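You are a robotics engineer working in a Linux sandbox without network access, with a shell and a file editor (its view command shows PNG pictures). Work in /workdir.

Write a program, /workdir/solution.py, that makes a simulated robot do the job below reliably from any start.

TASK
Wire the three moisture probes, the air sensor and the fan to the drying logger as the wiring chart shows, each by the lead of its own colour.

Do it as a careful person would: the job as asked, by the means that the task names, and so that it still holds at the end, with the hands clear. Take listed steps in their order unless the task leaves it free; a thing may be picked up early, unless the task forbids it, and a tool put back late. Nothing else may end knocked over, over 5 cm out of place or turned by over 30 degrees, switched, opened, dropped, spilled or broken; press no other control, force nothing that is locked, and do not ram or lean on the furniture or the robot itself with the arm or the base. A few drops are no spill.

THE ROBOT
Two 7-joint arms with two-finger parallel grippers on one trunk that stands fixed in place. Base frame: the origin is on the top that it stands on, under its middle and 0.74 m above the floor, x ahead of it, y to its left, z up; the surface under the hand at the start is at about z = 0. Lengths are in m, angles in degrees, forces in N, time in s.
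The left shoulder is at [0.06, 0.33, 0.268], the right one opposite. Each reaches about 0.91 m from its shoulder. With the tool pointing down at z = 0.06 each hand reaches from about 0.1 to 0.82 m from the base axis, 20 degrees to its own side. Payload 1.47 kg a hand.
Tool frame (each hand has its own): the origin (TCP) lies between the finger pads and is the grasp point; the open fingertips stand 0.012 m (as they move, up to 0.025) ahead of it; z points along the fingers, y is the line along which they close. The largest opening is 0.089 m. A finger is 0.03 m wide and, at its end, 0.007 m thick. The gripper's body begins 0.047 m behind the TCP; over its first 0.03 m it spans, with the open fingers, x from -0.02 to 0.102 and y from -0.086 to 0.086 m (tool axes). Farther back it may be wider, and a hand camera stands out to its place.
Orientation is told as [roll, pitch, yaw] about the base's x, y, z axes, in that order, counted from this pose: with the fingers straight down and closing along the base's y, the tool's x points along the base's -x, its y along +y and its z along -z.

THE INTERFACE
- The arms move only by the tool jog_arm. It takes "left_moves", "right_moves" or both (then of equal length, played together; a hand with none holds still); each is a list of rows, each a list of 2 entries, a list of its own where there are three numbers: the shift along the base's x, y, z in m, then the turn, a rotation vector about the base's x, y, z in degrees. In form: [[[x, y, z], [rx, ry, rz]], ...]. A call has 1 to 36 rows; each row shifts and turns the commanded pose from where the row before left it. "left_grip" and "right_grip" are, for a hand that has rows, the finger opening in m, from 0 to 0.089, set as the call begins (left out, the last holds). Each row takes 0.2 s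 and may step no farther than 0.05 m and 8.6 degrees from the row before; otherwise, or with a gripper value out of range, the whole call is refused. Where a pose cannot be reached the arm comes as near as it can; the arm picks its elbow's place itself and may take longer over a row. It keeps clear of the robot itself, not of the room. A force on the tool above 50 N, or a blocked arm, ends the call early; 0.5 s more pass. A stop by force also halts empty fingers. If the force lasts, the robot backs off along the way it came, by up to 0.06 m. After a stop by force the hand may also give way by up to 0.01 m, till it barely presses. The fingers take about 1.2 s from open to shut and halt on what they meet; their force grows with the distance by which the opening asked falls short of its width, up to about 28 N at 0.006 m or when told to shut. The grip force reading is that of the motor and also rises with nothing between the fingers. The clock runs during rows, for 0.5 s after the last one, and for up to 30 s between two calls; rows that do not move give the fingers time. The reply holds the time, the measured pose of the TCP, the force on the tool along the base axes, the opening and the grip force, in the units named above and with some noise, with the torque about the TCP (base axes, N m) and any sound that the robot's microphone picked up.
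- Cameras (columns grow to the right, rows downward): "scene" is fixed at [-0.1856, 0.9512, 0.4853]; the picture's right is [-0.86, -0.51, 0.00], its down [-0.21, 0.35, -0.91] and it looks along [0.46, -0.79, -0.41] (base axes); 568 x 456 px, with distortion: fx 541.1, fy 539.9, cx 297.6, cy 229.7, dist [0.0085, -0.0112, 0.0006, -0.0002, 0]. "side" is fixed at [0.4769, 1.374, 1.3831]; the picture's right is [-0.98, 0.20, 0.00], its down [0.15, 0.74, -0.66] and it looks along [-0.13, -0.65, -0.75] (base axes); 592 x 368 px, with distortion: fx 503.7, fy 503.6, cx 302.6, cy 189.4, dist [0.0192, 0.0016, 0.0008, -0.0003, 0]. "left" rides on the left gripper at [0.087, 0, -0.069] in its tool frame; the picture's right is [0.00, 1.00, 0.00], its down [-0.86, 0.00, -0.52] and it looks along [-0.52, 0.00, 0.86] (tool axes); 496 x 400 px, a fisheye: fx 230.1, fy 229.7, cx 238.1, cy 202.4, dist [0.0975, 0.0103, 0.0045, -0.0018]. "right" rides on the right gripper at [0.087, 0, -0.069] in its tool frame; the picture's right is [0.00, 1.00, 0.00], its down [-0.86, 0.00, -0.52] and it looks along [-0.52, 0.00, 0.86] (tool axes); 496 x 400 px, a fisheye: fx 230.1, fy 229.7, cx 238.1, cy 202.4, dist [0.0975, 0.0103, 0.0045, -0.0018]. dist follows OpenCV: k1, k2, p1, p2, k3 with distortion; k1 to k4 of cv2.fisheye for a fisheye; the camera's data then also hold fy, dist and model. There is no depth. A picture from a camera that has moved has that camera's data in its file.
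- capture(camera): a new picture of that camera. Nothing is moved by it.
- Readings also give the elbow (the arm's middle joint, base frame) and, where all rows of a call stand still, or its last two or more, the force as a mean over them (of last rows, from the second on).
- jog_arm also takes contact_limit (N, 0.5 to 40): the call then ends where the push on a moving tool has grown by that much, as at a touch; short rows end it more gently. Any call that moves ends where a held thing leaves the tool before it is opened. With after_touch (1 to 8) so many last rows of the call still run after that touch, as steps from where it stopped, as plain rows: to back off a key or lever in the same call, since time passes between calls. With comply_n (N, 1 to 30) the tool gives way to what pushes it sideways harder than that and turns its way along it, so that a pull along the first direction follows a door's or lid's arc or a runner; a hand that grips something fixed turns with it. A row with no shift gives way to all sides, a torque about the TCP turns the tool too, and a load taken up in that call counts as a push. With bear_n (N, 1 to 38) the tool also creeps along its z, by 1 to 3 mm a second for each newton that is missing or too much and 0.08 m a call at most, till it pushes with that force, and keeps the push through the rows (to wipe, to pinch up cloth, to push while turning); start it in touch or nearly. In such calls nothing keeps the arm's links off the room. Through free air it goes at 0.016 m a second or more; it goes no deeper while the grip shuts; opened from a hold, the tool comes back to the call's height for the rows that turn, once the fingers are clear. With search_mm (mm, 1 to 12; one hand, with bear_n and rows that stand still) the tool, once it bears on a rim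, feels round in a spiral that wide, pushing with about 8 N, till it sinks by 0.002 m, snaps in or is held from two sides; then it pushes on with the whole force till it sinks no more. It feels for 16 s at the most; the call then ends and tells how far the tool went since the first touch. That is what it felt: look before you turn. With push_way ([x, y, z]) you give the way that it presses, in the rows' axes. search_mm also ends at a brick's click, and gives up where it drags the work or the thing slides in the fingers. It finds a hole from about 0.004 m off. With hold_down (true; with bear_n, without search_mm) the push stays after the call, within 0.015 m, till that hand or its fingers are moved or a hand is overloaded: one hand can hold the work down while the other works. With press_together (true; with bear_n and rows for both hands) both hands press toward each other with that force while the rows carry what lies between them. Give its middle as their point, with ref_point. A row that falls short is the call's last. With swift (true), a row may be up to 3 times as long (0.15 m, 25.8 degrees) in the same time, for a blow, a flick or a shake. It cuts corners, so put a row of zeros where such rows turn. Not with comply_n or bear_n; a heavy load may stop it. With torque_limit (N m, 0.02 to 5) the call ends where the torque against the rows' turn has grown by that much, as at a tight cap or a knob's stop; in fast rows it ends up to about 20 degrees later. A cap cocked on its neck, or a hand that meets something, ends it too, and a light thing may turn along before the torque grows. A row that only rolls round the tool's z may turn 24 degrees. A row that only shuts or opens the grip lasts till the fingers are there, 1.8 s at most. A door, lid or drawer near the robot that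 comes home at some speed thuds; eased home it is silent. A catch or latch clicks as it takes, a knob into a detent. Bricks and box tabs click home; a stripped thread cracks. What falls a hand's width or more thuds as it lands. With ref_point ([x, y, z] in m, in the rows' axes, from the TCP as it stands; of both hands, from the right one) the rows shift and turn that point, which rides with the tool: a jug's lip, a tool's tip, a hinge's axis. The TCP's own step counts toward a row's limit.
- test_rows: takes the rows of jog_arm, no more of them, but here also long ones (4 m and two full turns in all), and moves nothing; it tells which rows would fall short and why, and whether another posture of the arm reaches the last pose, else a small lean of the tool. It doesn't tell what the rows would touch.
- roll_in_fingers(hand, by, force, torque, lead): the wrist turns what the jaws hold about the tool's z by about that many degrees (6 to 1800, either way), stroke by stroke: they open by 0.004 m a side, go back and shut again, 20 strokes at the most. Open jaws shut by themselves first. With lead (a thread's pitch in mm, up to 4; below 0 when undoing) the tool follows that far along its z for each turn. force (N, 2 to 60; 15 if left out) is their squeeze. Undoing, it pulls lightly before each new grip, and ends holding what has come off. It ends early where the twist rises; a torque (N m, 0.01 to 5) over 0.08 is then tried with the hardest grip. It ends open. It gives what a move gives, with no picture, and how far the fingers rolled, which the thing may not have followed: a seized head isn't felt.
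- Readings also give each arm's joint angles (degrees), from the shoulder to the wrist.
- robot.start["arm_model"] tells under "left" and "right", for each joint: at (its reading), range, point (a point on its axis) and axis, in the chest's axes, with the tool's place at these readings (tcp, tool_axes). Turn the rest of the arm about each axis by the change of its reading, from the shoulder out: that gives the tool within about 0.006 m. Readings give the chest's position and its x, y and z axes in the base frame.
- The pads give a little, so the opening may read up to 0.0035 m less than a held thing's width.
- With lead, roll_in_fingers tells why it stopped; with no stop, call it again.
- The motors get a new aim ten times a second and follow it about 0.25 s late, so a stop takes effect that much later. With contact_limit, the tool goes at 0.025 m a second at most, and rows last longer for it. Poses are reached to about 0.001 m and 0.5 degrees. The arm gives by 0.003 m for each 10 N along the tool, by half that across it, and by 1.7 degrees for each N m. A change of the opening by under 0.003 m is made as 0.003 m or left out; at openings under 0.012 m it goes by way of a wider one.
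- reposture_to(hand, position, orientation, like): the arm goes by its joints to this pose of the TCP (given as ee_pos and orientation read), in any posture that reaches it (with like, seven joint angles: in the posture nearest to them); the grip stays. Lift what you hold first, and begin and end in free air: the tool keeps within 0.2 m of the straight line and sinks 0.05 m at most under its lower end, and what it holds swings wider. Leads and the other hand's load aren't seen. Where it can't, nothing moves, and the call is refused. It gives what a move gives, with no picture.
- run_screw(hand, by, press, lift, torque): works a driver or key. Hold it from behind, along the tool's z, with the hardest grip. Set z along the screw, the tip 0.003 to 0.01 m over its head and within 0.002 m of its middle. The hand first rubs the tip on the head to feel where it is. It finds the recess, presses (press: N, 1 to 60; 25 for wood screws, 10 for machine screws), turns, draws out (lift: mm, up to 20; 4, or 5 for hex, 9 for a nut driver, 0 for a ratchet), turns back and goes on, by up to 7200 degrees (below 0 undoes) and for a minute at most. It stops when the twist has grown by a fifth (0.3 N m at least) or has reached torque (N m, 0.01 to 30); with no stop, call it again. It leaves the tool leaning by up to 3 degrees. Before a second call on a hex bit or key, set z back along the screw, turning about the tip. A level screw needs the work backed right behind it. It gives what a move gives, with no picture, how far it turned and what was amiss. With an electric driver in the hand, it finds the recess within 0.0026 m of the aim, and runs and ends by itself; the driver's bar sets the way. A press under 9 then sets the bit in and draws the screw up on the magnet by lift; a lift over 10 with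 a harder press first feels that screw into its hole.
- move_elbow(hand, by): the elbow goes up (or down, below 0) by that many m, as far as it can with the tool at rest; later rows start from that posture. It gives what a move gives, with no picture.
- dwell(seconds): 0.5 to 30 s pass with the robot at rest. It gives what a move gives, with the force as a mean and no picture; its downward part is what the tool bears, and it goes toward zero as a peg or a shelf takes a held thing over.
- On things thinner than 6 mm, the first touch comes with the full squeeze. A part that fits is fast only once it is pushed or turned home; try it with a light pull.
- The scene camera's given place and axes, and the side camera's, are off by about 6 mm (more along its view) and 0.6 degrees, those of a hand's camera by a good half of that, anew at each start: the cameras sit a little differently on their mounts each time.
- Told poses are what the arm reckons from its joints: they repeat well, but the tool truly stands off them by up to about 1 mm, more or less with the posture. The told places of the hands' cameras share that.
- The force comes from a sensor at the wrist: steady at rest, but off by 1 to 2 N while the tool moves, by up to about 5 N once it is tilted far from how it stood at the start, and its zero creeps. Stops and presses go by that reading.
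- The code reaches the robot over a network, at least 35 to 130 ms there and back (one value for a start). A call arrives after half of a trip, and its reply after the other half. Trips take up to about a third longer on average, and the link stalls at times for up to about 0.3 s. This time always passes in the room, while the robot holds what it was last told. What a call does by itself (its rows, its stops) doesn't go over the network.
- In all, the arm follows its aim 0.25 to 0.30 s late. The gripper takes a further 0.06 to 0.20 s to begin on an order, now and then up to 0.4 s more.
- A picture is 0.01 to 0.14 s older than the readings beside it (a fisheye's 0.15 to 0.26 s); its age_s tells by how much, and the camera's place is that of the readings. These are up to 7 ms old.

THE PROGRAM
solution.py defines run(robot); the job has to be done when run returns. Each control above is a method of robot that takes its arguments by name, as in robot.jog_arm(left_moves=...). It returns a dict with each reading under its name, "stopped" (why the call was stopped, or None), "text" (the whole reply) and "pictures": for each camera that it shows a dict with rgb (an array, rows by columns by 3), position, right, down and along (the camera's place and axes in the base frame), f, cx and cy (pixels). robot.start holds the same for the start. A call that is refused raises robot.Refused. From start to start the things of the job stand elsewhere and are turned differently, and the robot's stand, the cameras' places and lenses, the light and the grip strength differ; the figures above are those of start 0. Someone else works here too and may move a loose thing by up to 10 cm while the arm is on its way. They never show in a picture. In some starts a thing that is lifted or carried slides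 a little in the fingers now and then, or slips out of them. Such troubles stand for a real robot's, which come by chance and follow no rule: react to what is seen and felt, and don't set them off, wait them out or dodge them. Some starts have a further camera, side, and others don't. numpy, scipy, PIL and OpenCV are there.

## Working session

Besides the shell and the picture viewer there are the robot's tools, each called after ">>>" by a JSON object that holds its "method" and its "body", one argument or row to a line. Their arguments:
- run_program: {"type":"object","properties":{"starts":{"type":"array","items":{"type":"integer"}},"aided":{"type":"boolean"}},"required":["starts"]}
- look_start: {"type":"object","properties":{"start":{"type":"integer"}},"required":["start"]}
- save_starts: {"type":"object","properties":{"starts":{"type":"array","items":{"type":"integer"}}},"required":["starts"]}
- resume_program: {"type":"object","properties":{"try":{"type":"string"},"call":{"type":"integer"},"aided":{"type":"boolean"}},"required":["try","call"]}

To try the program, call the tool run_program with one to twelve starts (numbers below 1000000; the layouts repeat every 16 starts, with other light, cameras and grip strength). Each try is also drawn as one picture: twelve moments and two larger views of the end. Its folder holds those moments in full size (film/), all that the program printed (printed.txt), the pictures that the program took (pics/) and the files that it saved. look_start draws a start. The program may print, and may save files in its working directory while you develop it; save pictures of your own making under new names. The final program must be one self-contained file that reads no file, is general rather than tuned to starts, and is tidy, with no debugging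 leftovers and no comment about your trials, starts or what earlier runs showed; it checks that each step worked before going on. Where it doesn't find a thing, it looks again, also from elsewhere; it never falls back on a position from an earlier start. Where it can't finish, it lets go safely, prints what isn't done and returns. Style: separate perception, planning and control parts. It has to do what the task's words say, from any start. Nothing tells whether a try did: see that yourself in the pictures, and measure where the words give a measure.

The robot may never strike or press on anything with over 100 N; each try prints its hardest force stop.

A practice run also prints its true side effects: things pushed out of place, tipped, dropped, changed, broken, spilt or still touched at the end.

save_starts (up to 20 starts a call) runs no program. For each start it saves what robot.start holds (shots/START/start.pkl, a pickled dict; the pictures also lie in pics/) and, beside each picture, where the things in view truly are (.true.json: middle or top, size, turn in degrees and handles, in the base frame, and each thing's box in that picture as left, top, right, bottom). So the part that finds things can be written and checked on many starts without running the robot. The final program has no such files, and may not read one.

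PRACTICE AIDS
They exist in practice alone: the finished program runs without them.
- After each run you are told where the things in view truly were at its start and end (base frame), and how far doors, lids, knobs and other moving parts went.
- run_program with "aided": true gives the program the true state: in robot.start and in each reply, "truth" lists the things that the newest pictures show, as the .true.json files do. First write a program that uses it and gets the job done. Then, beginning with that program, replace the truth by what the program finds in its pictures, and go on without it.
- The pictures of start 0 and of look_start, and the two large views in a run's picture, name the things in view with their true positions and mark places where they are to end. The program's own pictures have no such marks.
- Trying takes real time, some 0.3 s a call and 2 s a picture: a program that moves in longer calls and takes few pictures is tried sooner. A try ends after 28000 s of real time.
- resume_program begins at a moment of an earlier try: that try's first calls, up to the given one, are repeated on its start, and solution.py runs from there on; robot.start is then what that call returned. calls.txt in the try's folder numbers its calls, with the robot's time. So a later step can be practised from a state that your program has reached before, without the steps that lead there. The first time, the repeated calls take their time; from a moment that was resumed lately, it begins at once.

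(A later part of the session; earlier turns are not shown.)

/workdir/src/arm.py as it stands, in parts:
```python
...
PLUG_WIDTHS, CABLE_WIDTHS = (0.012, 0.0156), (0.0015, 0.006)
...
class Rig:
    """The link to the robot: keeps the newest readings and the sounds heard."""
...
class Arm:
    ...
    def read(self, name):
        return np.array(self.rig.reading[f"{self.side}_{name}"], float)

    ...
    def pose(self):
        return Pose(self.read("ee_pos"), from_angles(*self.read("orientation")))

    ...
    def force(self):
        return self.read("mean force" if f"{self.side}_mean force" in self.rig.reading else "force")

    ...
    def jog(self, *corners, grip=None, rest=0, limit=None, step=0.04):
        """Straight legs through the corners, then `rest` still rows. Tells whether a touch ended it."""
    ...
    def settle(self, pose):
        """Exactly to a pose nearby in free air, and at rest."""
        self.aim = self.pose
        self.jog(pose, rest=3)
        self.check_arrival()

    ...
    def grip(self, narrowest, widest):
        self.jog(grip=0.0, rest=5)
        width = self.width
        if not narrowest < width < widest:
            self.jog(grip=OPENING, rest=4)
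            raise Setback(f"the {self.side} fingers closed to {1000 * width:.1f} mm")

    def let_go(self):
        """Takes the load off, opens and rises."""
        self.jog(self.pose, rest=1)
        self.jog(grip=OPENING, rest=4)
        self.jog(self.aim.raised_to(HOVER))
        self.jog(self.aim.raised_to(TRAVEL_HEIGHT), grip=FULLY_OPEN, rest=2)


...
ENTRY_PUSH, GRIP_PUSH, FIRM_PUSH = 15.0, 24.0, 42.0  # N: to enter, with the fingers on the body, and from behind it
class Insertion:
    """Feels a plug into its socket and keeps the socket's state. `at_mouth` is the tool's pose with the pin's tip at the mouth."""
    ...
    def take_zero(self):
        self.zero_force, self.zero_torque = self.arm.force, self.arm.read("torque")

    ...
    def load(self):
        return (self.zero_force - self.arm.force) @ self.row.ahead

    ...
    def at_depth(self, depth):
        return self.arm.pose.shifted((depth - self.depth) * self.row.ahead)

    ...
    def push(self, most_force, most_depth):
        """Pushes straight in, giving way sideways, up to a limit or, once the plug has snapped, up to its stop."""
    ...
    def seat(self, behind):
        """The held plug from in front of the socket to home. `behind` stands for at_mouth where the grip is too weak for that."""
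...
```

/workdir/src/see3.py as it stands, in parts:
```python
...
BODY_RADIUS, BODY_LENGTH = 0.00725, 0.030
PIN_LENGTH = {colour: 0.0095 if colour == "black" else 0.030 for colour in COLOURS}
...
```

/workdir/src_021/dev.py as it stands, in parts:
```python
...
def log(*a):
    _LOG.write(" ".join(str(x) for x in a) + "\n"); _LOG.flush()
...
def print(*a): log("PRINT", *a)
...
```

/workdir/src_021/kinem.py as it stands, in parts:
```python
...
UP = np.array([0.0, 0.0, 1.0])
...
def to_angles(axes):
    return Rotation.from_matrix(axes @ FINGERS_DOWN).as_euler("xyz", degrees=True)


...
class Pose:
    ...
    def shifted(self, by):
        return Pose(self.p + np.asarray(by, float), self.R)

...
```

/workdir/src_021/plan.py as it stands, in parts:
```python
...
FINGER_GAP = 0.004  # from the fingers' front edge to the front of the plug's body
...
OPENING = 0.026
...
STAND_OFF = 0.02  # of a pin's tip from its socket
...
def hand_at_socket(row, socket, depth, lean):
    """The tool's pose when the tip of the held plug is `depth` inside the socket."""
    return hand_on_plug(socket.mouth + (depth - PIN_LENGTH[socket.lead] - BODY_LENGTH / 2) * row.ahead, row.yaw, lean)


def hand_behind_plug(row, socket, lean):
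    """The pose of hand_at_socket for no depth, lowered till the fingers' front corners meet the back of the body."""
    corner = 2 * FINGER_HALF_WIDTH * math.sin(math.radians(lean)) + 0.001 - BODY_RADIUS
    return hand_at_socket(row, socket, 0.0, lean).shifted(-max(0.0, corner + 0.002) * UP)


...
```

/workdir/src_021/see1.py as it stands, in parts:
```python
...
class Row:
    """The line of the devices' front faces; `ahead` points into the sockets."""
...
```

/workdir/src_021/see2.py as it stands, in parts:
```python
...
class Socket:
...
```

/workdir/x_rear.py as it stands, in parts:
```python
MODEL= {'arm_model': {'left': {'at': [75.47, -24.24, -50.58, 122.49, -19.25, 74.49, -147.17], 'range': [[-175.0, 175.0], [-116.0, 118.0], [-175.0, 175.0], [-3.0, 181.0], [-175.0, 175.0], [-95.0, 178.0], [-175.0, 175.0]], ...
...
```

```bash
cd /workdir && sed -n 462,548p runs/034_start1023/log.txt | cut -c1-175
```

```text
AIM [ 369.2 -319.2   68. ] [ -0.  -22.1  -0.1] POSE [ 367.2 -318.4   67.8] [ -0.1 -21.9  -0.1] F [-4.2 -0.8 -0.2] T [0.13 0.08 0.05] 0.0144 27.8
    jog r 585.9 [0.3676, -0.3183, 0.0674] [-0.2, -21.8, -0.1] F [-5.89, -0.64, 1.41] w 0.0144 [-36, -6, 33, 151, -161, -13, -20]   
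AIM [ 371.1 -319.3   67.6] [  0.  -22.4  -0.1] POSE [ 367.6 -318.3   67.4] [ -0.2 -21.8  -0.1] F [-5.9 -0.6  1.4] T [0.1  0.04 0.04] 0.0144 28.4
POKED black False (15.0, 0.0038) 4.1 [-6.4  0.   1. ]
ENTERED black 4.1
    jog r 587.1 [0.3676, -0.3183, 0.0674] [-0.2, -21.8, -0.1] F [-5.84, -0.65, 1.34] w 0.0144 [-36, -6, 33, 151, -161, -13, -20]   
AIM [ 371.1 -319.3   67.6] [  0.  -22.4  -0.1] POSE [ 367.6 -318.3   67.4] [ -0.2 -21.8  -0.1] F [-5.8 -0.6  1.3] T [0.09 0.11 0.03] 0.0144 28.0
    jog r 588.6 [0.3682, -0.3191, 0.0671] [0.2, -22.0, 0.2] F [-8.78, -1.55, 1.02] w 0.0144 [-31, -6, 27, 151, -159, -12, -24]   
AIM [ 373.  -319.4   67.8] [  0.1 -22.6  -0. ] POSE [ 368.2 -319.1   67.1] [  0.2 -22.    0.2] F [-8.8 -1.6  1. ] T [0.15 0.2  0.05] 0.0144 27.8
    jog r 590.1 [0.3693, -0.3195, 0.0669] [0.3, -22.0, 0.2] F [-10.64, -1.38, 2.21] w 0.0144 [-31, -5, 27, 151, -159, -12, -24]   
AIM [ 375.  -319.6   68. ] [  0.  -22.7  -0.1] POSE [ 369.3 -319.5   66.9] [  0.3 -22.    0.2] F [-10.6  -1.4   2.2] T [0.07 0.16 0.01] 0.0144 28.5
    jog r 591.6 [0.3693, -0.3192, 0.0669] [0.3, -22.1, -0.2] F [-10.11, -0.59, 0.22] w 0.0144 [-32, -5, 28, 151, -160, -12, -23]   
AIM [ 374.9 -319.7   68.5] [ -0.1 -22.9  -0.2] POSE [ 369.3 -319.2   66.9] [  0.3 -22.1  -0.2] F [-10.1  -0.6   0.2] T [0.13 0.25 0.06] 0.0144 28.0
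    jog r 593.1 [0.3695, -0.3191, 0.0668] [-0.3, -22.2, 0.1] F [-12.38, -0.73, 1.22] w 0.0144 [-36, -6, 32, 151, -161, -12, -22]   
AIM [ 376.9 -319.7   68.4] [ -0.3 -23.   -0. ] POSE [ 369.5 -319.1   66.8] [ -0.3 -22.2   0.1] F [-12.4  -0.7   1.2] T [0.11 0.27 0.04] 0.0144 27.9
    jog r 594.6 [0.3702, -0.3192, 0.0664] [-0.3, -22.0, 0.0] F [-14.33, -1.49, 1.62] w 0.0144 [-38, -5, 35, 151, -161, -12, -20]   
AIM [ 378.9 -319.8   68.8] [ -0.1 -23.   -0.1] POSE [ 370.2 -319.2   66.4] [ -0.3 -22.    0. ] F [-14.3  -1.5   1.6] T [0.1  0.39 0.03] 0.0144 28.2
    jog r 596.1 [0.3704, -0.3194, 0.0668] [0.2, -21.6, 0.1] F [-15.51, -0.51, -0.21] w 0.0144 [-37, -5, 32, 150, -161, -13, -22]   
AIM [ 380.9 -320.2   69.7] [  0.  -23.   -0.1] POSE [ 370.4 -319.4   66.8] [  0.2 -21.6   0.1] F [-15.5  -0.5  -0.2] T [0.1  0.35 0.04] 0.0144 28.0
    jog r 597.5 [0.3714, -0.3193, 0.0662] [0.0, -21.9, 0.1] F [-17.78, -1.25, 0.15] w 0.0144 [-37, -5, 33, 150, -161, -12, -22]   
AIM [ 382.8 -320.    69.4] [ -0.1 -23.4  -0.1] POSE [ 371.4 -319.3   66.2] [  0.  -21.9   0.1] F [-17.8  -1.2   0.2] T [0.13 0.49 0.05] 0.0144 28.3
    jog r 599.0 [0.3724, -0.3196, 0.0662] [0.2, -21.8, 0.2] F [-18.94, -0.48, 0.13] w 0.0144 [-37, -5, 33, 150, -161, -13, -22]   
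AIM [ 384.6 -320.2   70. ] [ -0.1 -23.4  -0.1] POSE [ 372.4 -319.6   66.2] [  0.2 -21.8   0.2] F [-18.9  -0.5   0.1] T [0.1  0.51 0.04] 0.0144 27.7
    jog r 600.5 [0.3745, -0.3192, 0.0676] [0.0, -22.1, -0.2] F [-17.99, -1.25, -1.0] w 0.0144 [-40, -5, 36, 150, -162, -12, -20]   
AIM [ 386.2 -320.    70.6] [ -0.2 -23.5  -0.2] POSE [ 374.5 -319.2   67.6] [  0.  -22.1  -0.2] F [-18.   -1.2  -1. ] T [0.15 0.45 0.04] 0.0144 28.2
    jog r 602.0 [0.3751, -0.3195, 0.067] [0.0, -21.9, -0.2] F [-20.19, -0.82, 0.74] w 0.0144 [-42, -4, 38, 150, -162, -13, -19]   
AIM [ 388.1 -320.3   70. ] [ -0.2 -23.6  -0.1] POSE [ 375.1 -319.5   67. ] [  0.  -21.9  -0.2] F [-20.2  -0.8   0.7] T [0.11 0.51 0.04] 0.0144 27.9
    jog r 603.5 [0.3761, -0.3192, 0.0673] [0.0, -21.8, -0.2] F [-20.45, -0.84, 0.03] w 0.0144 [-44, -4, 40, 149, -163, -13, -18]   
AIM [ 389.3 -320.4   70.1] [ -0.2 -23.7  -0. ] POSE [ 376.1 -319.2   67.3] [ -0.  -21.8  -0.2] F [-20.4  -0.8   0. ] T [0.07 0.59 0.03] 0.0144 28.0
PUSHED black False (24.0, 0.012) 12.6 [-21.   -0.2  -0.3]
    jog r 604.6 [0.3761, -0.3192, 0.0675] [-0.1, -21.9, -0.1] F [-1.1, -0.7, 0.7] w 0.0144 [-43, -4, 40, 149, -163, -13, -18]   
AIM [ 376.1 -319.2   67.3] [  0.  -21.8  -0.2] POSE [ 376.1 -319.2   67.5] [ -0.1 -21.9  -0.1] F [-1.1 -0.7  0.7] T [0.09 0.07 0.03] 0.0144 28.1
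    jog r 606.5 [0.3761, -0.3192, 0.0675] [-0.1, -21.9, -0.1] F [-0.17, -0.8, 0.63] w 0.0261 [-43, -4, 40, 149, -163, -13, -18] {'right_grip': 0.026}  
AIM [ 376.1 -319.2   67.3] [  0.  -21.8  -0.2] POSE [ 376.1 -319.2   67.5] [ -0.1 -21.9  -0.1] F [-0.2 -0.8  0.6] T [0.09 0.03 0.04] 0.0261 0.2
    jog r 609.1 [0.3327, -0.3191, 0.0606] [-0.2, -22.0, 0.3] F [0.0, -0.7, 1.0] w 0.0261 [-19, -11, 11, 159, -153, -11, -34] {'contact_limit': 4.0}  
AIM [ 333.5 -319.6   60.7] [  0. -22.   0.] POSE [ 332.7 -319.1   60.6] [ -0.2 -22.    0.3] F [ 0.  -0.7  1. ] T [0.1  0.06 0.05] 0.0261 0.2
    jog r 611.4 [0.3333, -0.3192, 0.0611] [-0.2, -22.0, 0.4] F [0.2, -0.5, 0.75] w 0.0099 [-19, -11, 12, 159, -153, -11, -34] {'right_grip': 0.0095}  
AIM [ 333.5 -319.6   60.7] [  0. -22.   0.] POSE [ 333.3 -319.2   61.1] [ -0.2 -22.    0.4] F [ 0.2 -0.5  0.8] T [0.09 0.08 0.04] 0.0099 0.0
    jog r 614.2 [0.3441, -0.3194, 0.0609] [-0.2, -22.0, 0.3] F [-0.5, -0.9, 0.8] w 0.0099 [-22, -9, 15, 157, -153, -11, -33] {'contact_limit': 4.0} stopped in row 10 (right ha
AIM [ 344.1 -319.4   60.9] [ -0.2 -22.    0.3] POSE [ 344.1 -319.4   60.9] [ -0.2 -22.    0.3] F [-0.5 -0.9  0.8] T [0.12 0.06 0.05] 0.0099 0.1
    jog r 615.5 [0.344, -0.3194, 0.0609] [-0.2, -22.0, 0.3] F [-0.46, -1.13, 0.76] w 0.0099 [-22, -9, 15, 157, -153, -11, -33]   
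AIM [ 344.1 -319.4   60.9] [ -0.2 -22.    0.3] POSE [ 344.  -319.4   60.9] [ -0.2 -22.    0.3] F [-0.5 -1.1  0.8] T [0.13 0.05 0.05] 0.0099 0.1
    jog r 617.0 [0.3443, -0.3194, 0.0607] [-0.1, -21.8, 0.4] F [-3.63, -0.99, 1.91] w 0.0105 [-23, -9, 16, 157, -153, -11, -33]   
AIM [ 346.1 -319.6   60.8] [ -0.1 -22.1   0.2] POSE [ 344.3 -319.4   60.7] [ -0.1 -21.8   0.4] F [-3.6 -1.   1.9] T [0.14 0.09 0.04] 0.0105 0.1
    jog r 618.5 [0.3445, -0.3191, 0.0607] [-0.1, -21.5, 0.2] F [-6.14, -2.2, 1.32] w 0.0105 [-24, -8, 18, 157, -154, -11, -32]   
AIM [ 348.1 -319.7   61.2] [ -0.1 -22.1   0.1] POSE [ 344.5 -319.1   60.7] [ -0.1 -21.5   0.2] F [-6.1 -2.2  1.3] T [0.11 0.14 0.  ] 0.0105 0.6
    jog r 620.0 [0.3441, -0.3199, 0.0602] [0.1, -22.2, 0.3] F [-5.21, -0.34, 0.76] w 0.0105 [-19, -9, 11, 157, -153, -10, -34]   
AIM [ 348.  -320.3   61.1] [  0.  -22.4   0.1] POSE [ 344.1 -319.9   60.2] [  0.1 -22.2   0.3] F [-5.2 -0.3  0.8] T [0.09 0.11 0.05] 0.0105 0.7
    jog r 621.5 [0.3442, -0.3199, 0.06] [0.1, -22.0, 0.3] F [-8.69, -1.44, 2.39] w 0.0105 [-20, -9, 12, 157, -153, -10, -34]   
AIM [ 350.  -320.1   61.3] [ -0.1 -22.4   0. ] POSE [ 344.2 -319.9   60. ] [  0.1 -22.    0.3] F [-8.7 -1.4  2.4] T [0.04 0.19 0.  ] 0.0105 0.7
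    jog r 622.9 [0.3442, -0.32, 0.06] [0.1, -21.9, 0.3] F [-8.02, -1.09, 0.51] w 0.0108 [-20, -8, 13, 157, -153, -10, -34]   
AIM [ 350.  -320.3   62.4] [ -0.1 -22.3  -0.1] POSE [ 344.2 -320.    60. ] [  0.1 -21.9   0.3] F [-8.  -1.1  0.5] T [0.09 0.17 0.02] 0.0108 0.8
    jog r 624.4 [0.3444, -0.3195, 0.0604] [0.0, -21.5, -0.1] F [-11.03, -1.2, 0.67] w 0.0108 [-25, -8, 18, 157, -153, -11, -32]   
AIM [ 352.  -320.4   62.6] [ -0.2 -22.4  -0.2] POSE [ 344.4 -319.5   60.4] [  0.  -21.5  -0.1] F [-11.   -1.2   0.7] T [0.12 0.24 0.03] 0.0108 0.5
    jog r 625.9 [0.3446, -0.3196, 0.06] [0.1, -21.3, -0.1] F [-14.47, -0.61, 2.26] w 0.0108 [-26, -8, 19, 156, -153, -11, -32]   
AIM [ 353.9 -320.7   62.3] [ -0.1 -22.6  -0.1] POSE [ 344.6 -319.6   60. ] [  0.1 -21.3  -0.1] F [-14.5  -0.6   2.3] T [0.1  0.28 0.04] 0.0108 0.6
    jog r 627.3 [0.3445, -0.3196, 0.0598] [-0.2, -21.7, 0.1] F [-14.48, -1.16, 0.48] w 0.0108 [-25, -8, 18, 157, -153, -11, -32]   
AIM [ 353.9 -320.8   63. ] [ -0.2 -22.9  -0. ] POSE [ 344.5 -319.6   59.8] [ -0.2 -21.7   0.1] F [-14.5  -1.2   0.5] T [0.12 0.31 0.04] 0.0108 0.5
    jog r 628.8 [0.3445, -0.32, 0.0599] [0.1, -21.7, 0.2] F [-15.95, 0.02, 0.21] w 0.0108 [-22, -8, 14, 157, -153, -11, -33]   
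AIM [ 355.8 -321.1   63.3] [ -0.1 -23.    0. ] POSE [ 344.5 -320.    59.9] [  0.1 -21.7   0.2] F [-16.    0.    0.2] T [0.09 0.36 0.05] 0.0108 1.2
    jog r 630.3 [0.3446, -0.32, 0.06] [0.1, -21.6, 0.2] F [-19.15, -1.18, 1.54] w 0.0108 [-23, -8, 16, 157, -153, -11, -33]   
AIM [ 357.8 -320.8   63.5] [ -0.1 -23.2  -0.1] POSE [ 344.6 -320.    60. ] [  0.1 -21.6   0.2] F [-19.2  -1.2   1.5] T [0.1  0.37 0.03] 0.0108 0.5
    jog r 631.8 [0.3448, -0.3199, 0.0597] [0.2, -21.3, 0.2] F [-22.64, -0.7, 2.89] w 0.0108 [-24, -8, 16, 156, -153, -11, -32]   
AIM [ 359.8 -320.9   64.1] [ -0.2 -23.3  -0.1] POSE [ 344.8 -319.9   59.7] [  0.2 -21.3   0.2] F [-22.6  -0.7   2.9] T [0.09 0.38 0.03] 0.0108 1.0
    jog r 633.3 [0.3449, -0.3199, 0.0602] [0.2, -21.4, -0.1] F [-21.36, -0.18, -0.58] w 0.0108 [-24, -8, 16, 156, -153, -11, -32]   
AIM [ 359.7 -320.9   65.3] [ -0.3 -23.5  -0.2] POSE [ 344.9 -319.9   60.2] [  0.2 -21.4  -0.1] F [-21.4  -0.2  -0.6] T [0.06 0.45 0.05] 0.0108 0.8
    jog r 634.8 [0.3449, -0.3196, 0.0601] [-0.2, -21.5, 0.2] F [-25.0, -2.2, 2.52] w 0.0111 [-26, -8, 19, 156, -153, -11, -32]   
AIM [ 361.6 -320.7   64.7] [ -0.4 -23.9  -0.2] POSE [ 344.9 -319.6   60.1] [ -0.2 -21.5   0.2] F [-25.   -2.2   2.5] T [0.07 0.49 0.01] 0.0111 1.5
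    jog r 636.2 [0.3449, -0.3198, 0.0601] [0.1, -21.7, 0.1] F [-25.13, 0.16, 1.12] w 0.0111 [-22, -8, 15, 157, -153, -11, -33]   
AIM [ 361.6 -321.4   65.5] [ -0.3 -23.9  -0.1] POSE [ 344.9 -319.8   60.1] [  0.1 -21.7   0.1] F [-25.1   0.2   1.1] T [0.1  0.53 0.04] 0.0111 1.1
    jog r 637.7 [0.345, -0.3198, 0.0602] [0.1, -21.5, 0.1] F [-28.38, -1.4, 2.51] w 0.0111 [-24, -8, 17, 156, -153, -11, -32]   
AIM [ 363.6 -321.    66. ] [ -0.3 -23.9  -0.2] POSE [ 345.  -319.8   60.2] [  0.1 -21.5   0.1] F [-28.4  -1.4   2.5] T [0.09 0.55 0.03] 0.0111 1.6
    jog r 639.7 [0.3465, -0.3208, 0.0626] [0.0, -22.2, -0.4] F [-26.6, -2.32, 3.46] w 0.0108 [-23, -9, 16, 157, -153, -11, -32]   
AIM [ 363.6 -321.3   66.7] [ -0.4 -24.   -0.2] POSE [ 346.5 -320.8   62.6] [  0.  -22.2  -0.4] F [-26.6  -2.3   3.5] T [ 0.09  0.43 -0.12] 0.0108 14.3
    jog r 641.2 [0.3467, -0.321, 0.0633] [-0.1, -21.7, 0.0] F [-25.23, -2.44, 2.81] w 0.0108 [-25, -9, 18, 156, -154, -12, -32]   
AIM [ 363.6 -322.1   67.8] [ -0.4 -23.8  -0.1] POSE [ 346.7 -321.    63.3] [ -0.1 -21.7   0. ] F [-25.2  -2.4   2.8] T [ 0.14  0.51 -0.1 ] 0.0108 14.2
    jog r 643.5 [0.3597, -0.322, 0.07] [-0.2, -23.7, 0.3] F [-23.32, -1.08, 4.26] w 0.0105 [-21, -9, 14, 155, -153, -11, -33]   ['heard: snap']
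AIM [ 363.6 -322.7   68.5] [ -0.3 -23.8  -0.2] POSE [ 359.7 -322.    70. ] [ -0.2 -23.7   0.3] F [-23.3  -1.1   4.3] T [0.17 0.14 0.12] 0.0105 0.6
    jog r 644.7 [0.3621, -0.3207, 0.0701] [0.1, -23.7, 0.0] F [0.4, -0.6, 1.3] w 0.0105 [-22, -8, 14, 155, -153, -11, -33]  stopped in row 1 (right hand): the held thing left 
AIM [ 362.1 -320.7   70.1] [  0.1 -23.7   0. ] POSE [ 362.1 -320.7   70.1] [  0.1 -23.7   0. ] F [ 0.4 -0.6  1.3] T [0.2  0.11 0.08] 0.0105 0.0
PUSHED black True (42.0, -0.012499999999999997) -1.4 [ 0.2 -0.1  0.6]
    jog r 645.6 [0.3601, -0.3215, 0.0703] [0.1, -23.7, -0.1] F [0.4, -0.7, 1.1] w 0.0099 [-21, -9, 14, 155, -153, -11, -33]   
AIM [ 360.1 -320.7   70.1] [  0.1 -23.7   0. ] POSE [ 360.1 -321.5   70.3] [  0.1 -23.7  -0.1] F [ 0.4 -0.7  1.1] T [0.15 0.1  0.07] 0.0099 0.0
    jog r 646.7 [0.3601, -0.3215, 0.0703] [0.1, -23.7, -0.1] F [0.6, -0.8, 1.1] w 0.0099 [-21, -9, 14, 155, -153, -11, -33]   
AIM [ 360.1 -321.5   70.3] [  0.1 -23.7  -0.1] POSE [ 360.1 -321.5   70.3] [  0.1 -23.7  -0.1] F [ 0.6 -0.8  1.1] T [0.14 0.17 0.06] 0.0099 0.9
    jog r 648.5 [0.3601, -0.3215, 0.0702] [0.1, -23.7, -0.1] F [0.61, -1.03, 0.68] w 0.0261 [-21, -9, 14, 155, -153, -11, -33] {'right_grip': 0.026}  
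AIM [ 360.1 -321.5   70.3] [  0.1 -23.7  -0.1] POSE [ 360.1 -321.5   70.2] [  0.1 -23.7  -0.1] F [ 0.6 -1.   0.7] T [0.12 0.15 0.05] 0.0261 0.0
```

```bash
cd /workdir && cp src/arm.py tmp/arm_zservo.py && cp src_021/arm.py src/arm.py && f=$(ls shots/100/pics/*.true.json | head -1) && python3 - <<EOF
import json
d=json.load(open("$f"))
print(type(d), str(d)[:900])
EOF
head -1 x_rear.py > x_rear2.py
cat >> x_rear2.py <<'EOF'
_jog = Arm.jog
def _j(self, *a, **k):
    out = _jog(self, *a, **k); log("AIM", (self.aim.p * 1000).round(1), to_angles(self.aim.R).round(1), "POSE", (self.pose.p * 1000).round(1), to_angles(self.pose.R).round(1), "F", self.force.round(1), "T", self.read("torque"), self.width, self.read("finger_force")); return out
Arm.jog = _j
GAP = [0.0095]
def _pfb(self):
    arm, butting = self.arm, self.pin - BODY_LENGTH + FINGER_GAP
    arm.jog(grip=GAP[0], rest=6)
    self.take_zero()
    arm.jog(self.at_depth(butting), limit=4.0, step=0.0015)
    self.push(FIRM_PUSH, butting + 0.004)
    log("PRINT rear end", self.snapped, round((self.depth - butting) * 1000, 1), round(self.load, 1))
    arm.jog(self.at_depth(self.depth - 0.002))
Insertion.push_from_behind = _pfb
def run(robot):
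    class R:
        Refused = robot.Refused
        start = {**robot.start, **MODEL}
        def __getattr__(s, k): return getattr(robot, k)
    rig = Rig(R()); arm = Arm(rig, "right"); arm.aim = arm.pose
    mouth = [0.4003, -0.3196, 0.0451]
    row = Row(np.array([mouth[0], 0.0, 0.0]), 0.0); socket = Socket(np.array(mouth), "black", None, "black")
    at_mouth = hand_at_socket(row, socket, 0.0, 22.0).shifted(0.0003 * UP)
    def truth():
        t = robot.capture(camera="right").get("truth", [])
        log("PRINT truth", [x for x in (t if isinstance(t, list) else t.items()) if "black" in str(x)[:80]])
    try:
        plan = [0.0055, 0.0055, 0.0095, 0.0055, 0.0095, 0.0055]
        for k, gap in enumerate(plan):
            log("MOVE", k, gap); log("TAKEN")
            GAP[0] = gap
            socket.state = "empty"
            arm.settle(at_mouth.shifted(-STAND_OFF * row.ahead))
            ins = Insertion(arm, row, socket, at_mouth)
            ins.seat(hand_behind_plug(row, socket, 22.0))
            arm.jog(grip=OPENING, rest=4)
            truth()
            if k == len(plan) - 1: break
            arm.jog(hand_at_socket(row, socket, PIN_LENGTH["black"] + 0.001, 22.0), limit=4.0, rest=3)
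            arm.grip(*PLUG_WIDTHS)
            arm.jog(hand_at_socket(row, socket, -STAND_OFF, 22.0), step=0.002, rest=3)
            at_mouth = hand_at_socket(row, socket, 0.0, 22.0)
    except Exception: log(traceback.format_exc())
    arm.let_go()
EOF
./build.sh dev x_rear2.py
```

```text
<class 'dict'> {'time_s': 0.0, 'things': [{'name': 'blue lead', 'centre': [0.262, 0.417, 0.003], 'corners': [[0.194, 0.376, 0.002], [0.306, 0.336, 0.007], [0.345, 0.456, 0.007], [0.232, 0.489, 0.002]], 'top_z': 0.007, 'box': [340, 30, 430, 125]}, {'name': 'blue plug', 'centre': [0.377, 0.445, 0.007], 'size': [0.014, 0.014, 0.07], 'yaw': -108.0, 'tilt': 90, 'foot_top_z': [0.0, 0.015], 'box': [378, 118, 402, 152]}, {'name': 'blue plug', 'centre': [0.338, 0.326, 0.007], 'size': [0.014, 0.014, 0.07], 'yaw': -108.0, 'tilt': 90, 'foot_top_z': [0.0, 0.015], 'box': [330, 92, 353, 129]}, {'name': 'white lead', 'centre': [0.189, 0.172, 0.003], 'corners': [[0.138, 0.115, 0.002], [0.254, 0.106, 0.007], [0.258, 0.232, 0.007], [0.14, 0.232, 0.002]], 'top_z': 0.007, 'box': [220, -16, 312, 64]}, {'name': 'white plug', 'centre': [0.291, 0.231, 0.007], 'size': [0.014, 0.014, 0.07], 'yaw': -92.0, 'tilt': 90, 'foot_top_z'
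1725 solution.py
```

>>> {"method": "resume_program", "body": {
  "try": "runs/034_start1023",
  "call": 277,
  "aided": true
}}

```text
start 1023: the program ran to its end; ended at 828 s after 163 calls; force stops 0; side effects: none; picture: runs/037_start1023/film.png
truly, at the start (base frame, m): blue lead middle [0.239, 0.385, 0.003]; blue plug middle [0.351, 0.423, 0.007], turned -104.0 degrees; blue plug middle [0.321, 0.3, 0.007], turned -104.0 degrees; white lead middle [0.2, 0.193, 0.003]; white plug middle [0.3, 0.257, 0.007], turned -90.0 degrees; white plug middle [0.301, 0.131, 0.007], turned -90.0 degrees; red lead middle [0.22, 0.035, 0.003]; red plug middle [0.332, 0.074, 0.007], turned -103.0 degrees; red plug middle [0.303, -0.049, 0.007], turned -103.0 degrees; black lead middle [0.261, -0.082, 0.003]; black plug middle [0.32, 0.02, 0.007], turned -68.0 degrees; black plug middle [0.366, -0.097, 0.007], turned -68.0 degrees; yellow lead middle [0.244, -0.391, 0.003]; yellow plug middle [0.346, -0.33, 0.007], turned -91.0 degrees; yellow plug middle [0.343, -0.456, 0.007], turned -91.0 degrees; wiring chart middle [0.627, -0.08, 0.169], turned -87.0 degrees
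truly, at the end (base frame, m): blue lead middle [0.222, 0.498, 0.003]; blue plug middle [0.329, 0.561, 0.007], turned -97.0 degrees; blue plug middle [0.308, 0.485, 0.007], turned -59.0 degrees; white lead middle [0.2, 0.193, 0.003]; white plug middle [0.3, 0.257, 0.007], turned -90.0 degrees; white plug middle [0.301, 0.131, 0.007], turned -90.0 degrees; red lead middle [0.22, 0.035, 0.003]; red plug middle [0.332, 0.074, 0.007], turned -103.0 degrees; red plug middle [0.303, -0.049, 0.007], turned -103.0 degrees; black lead middle [0.286, -0.199, 0.009]; black plug middle [0.385, -0.088, 0.045], turned -90.0 degrees; black plug middle [0.363, -0.316, 0.007], turned -106.0 degrees; yellow lead middle [0.244, -0.391, 0.003]; yellow plug middle [0.346, -0.33, 0.007], turned -91.0 degrees; yellow plug middle [0.343, -0.456, 0.007], turned -91.0 degrees; wiring chart middle [0.627, -0.08, 0.169], turned -87.0 degrees
```

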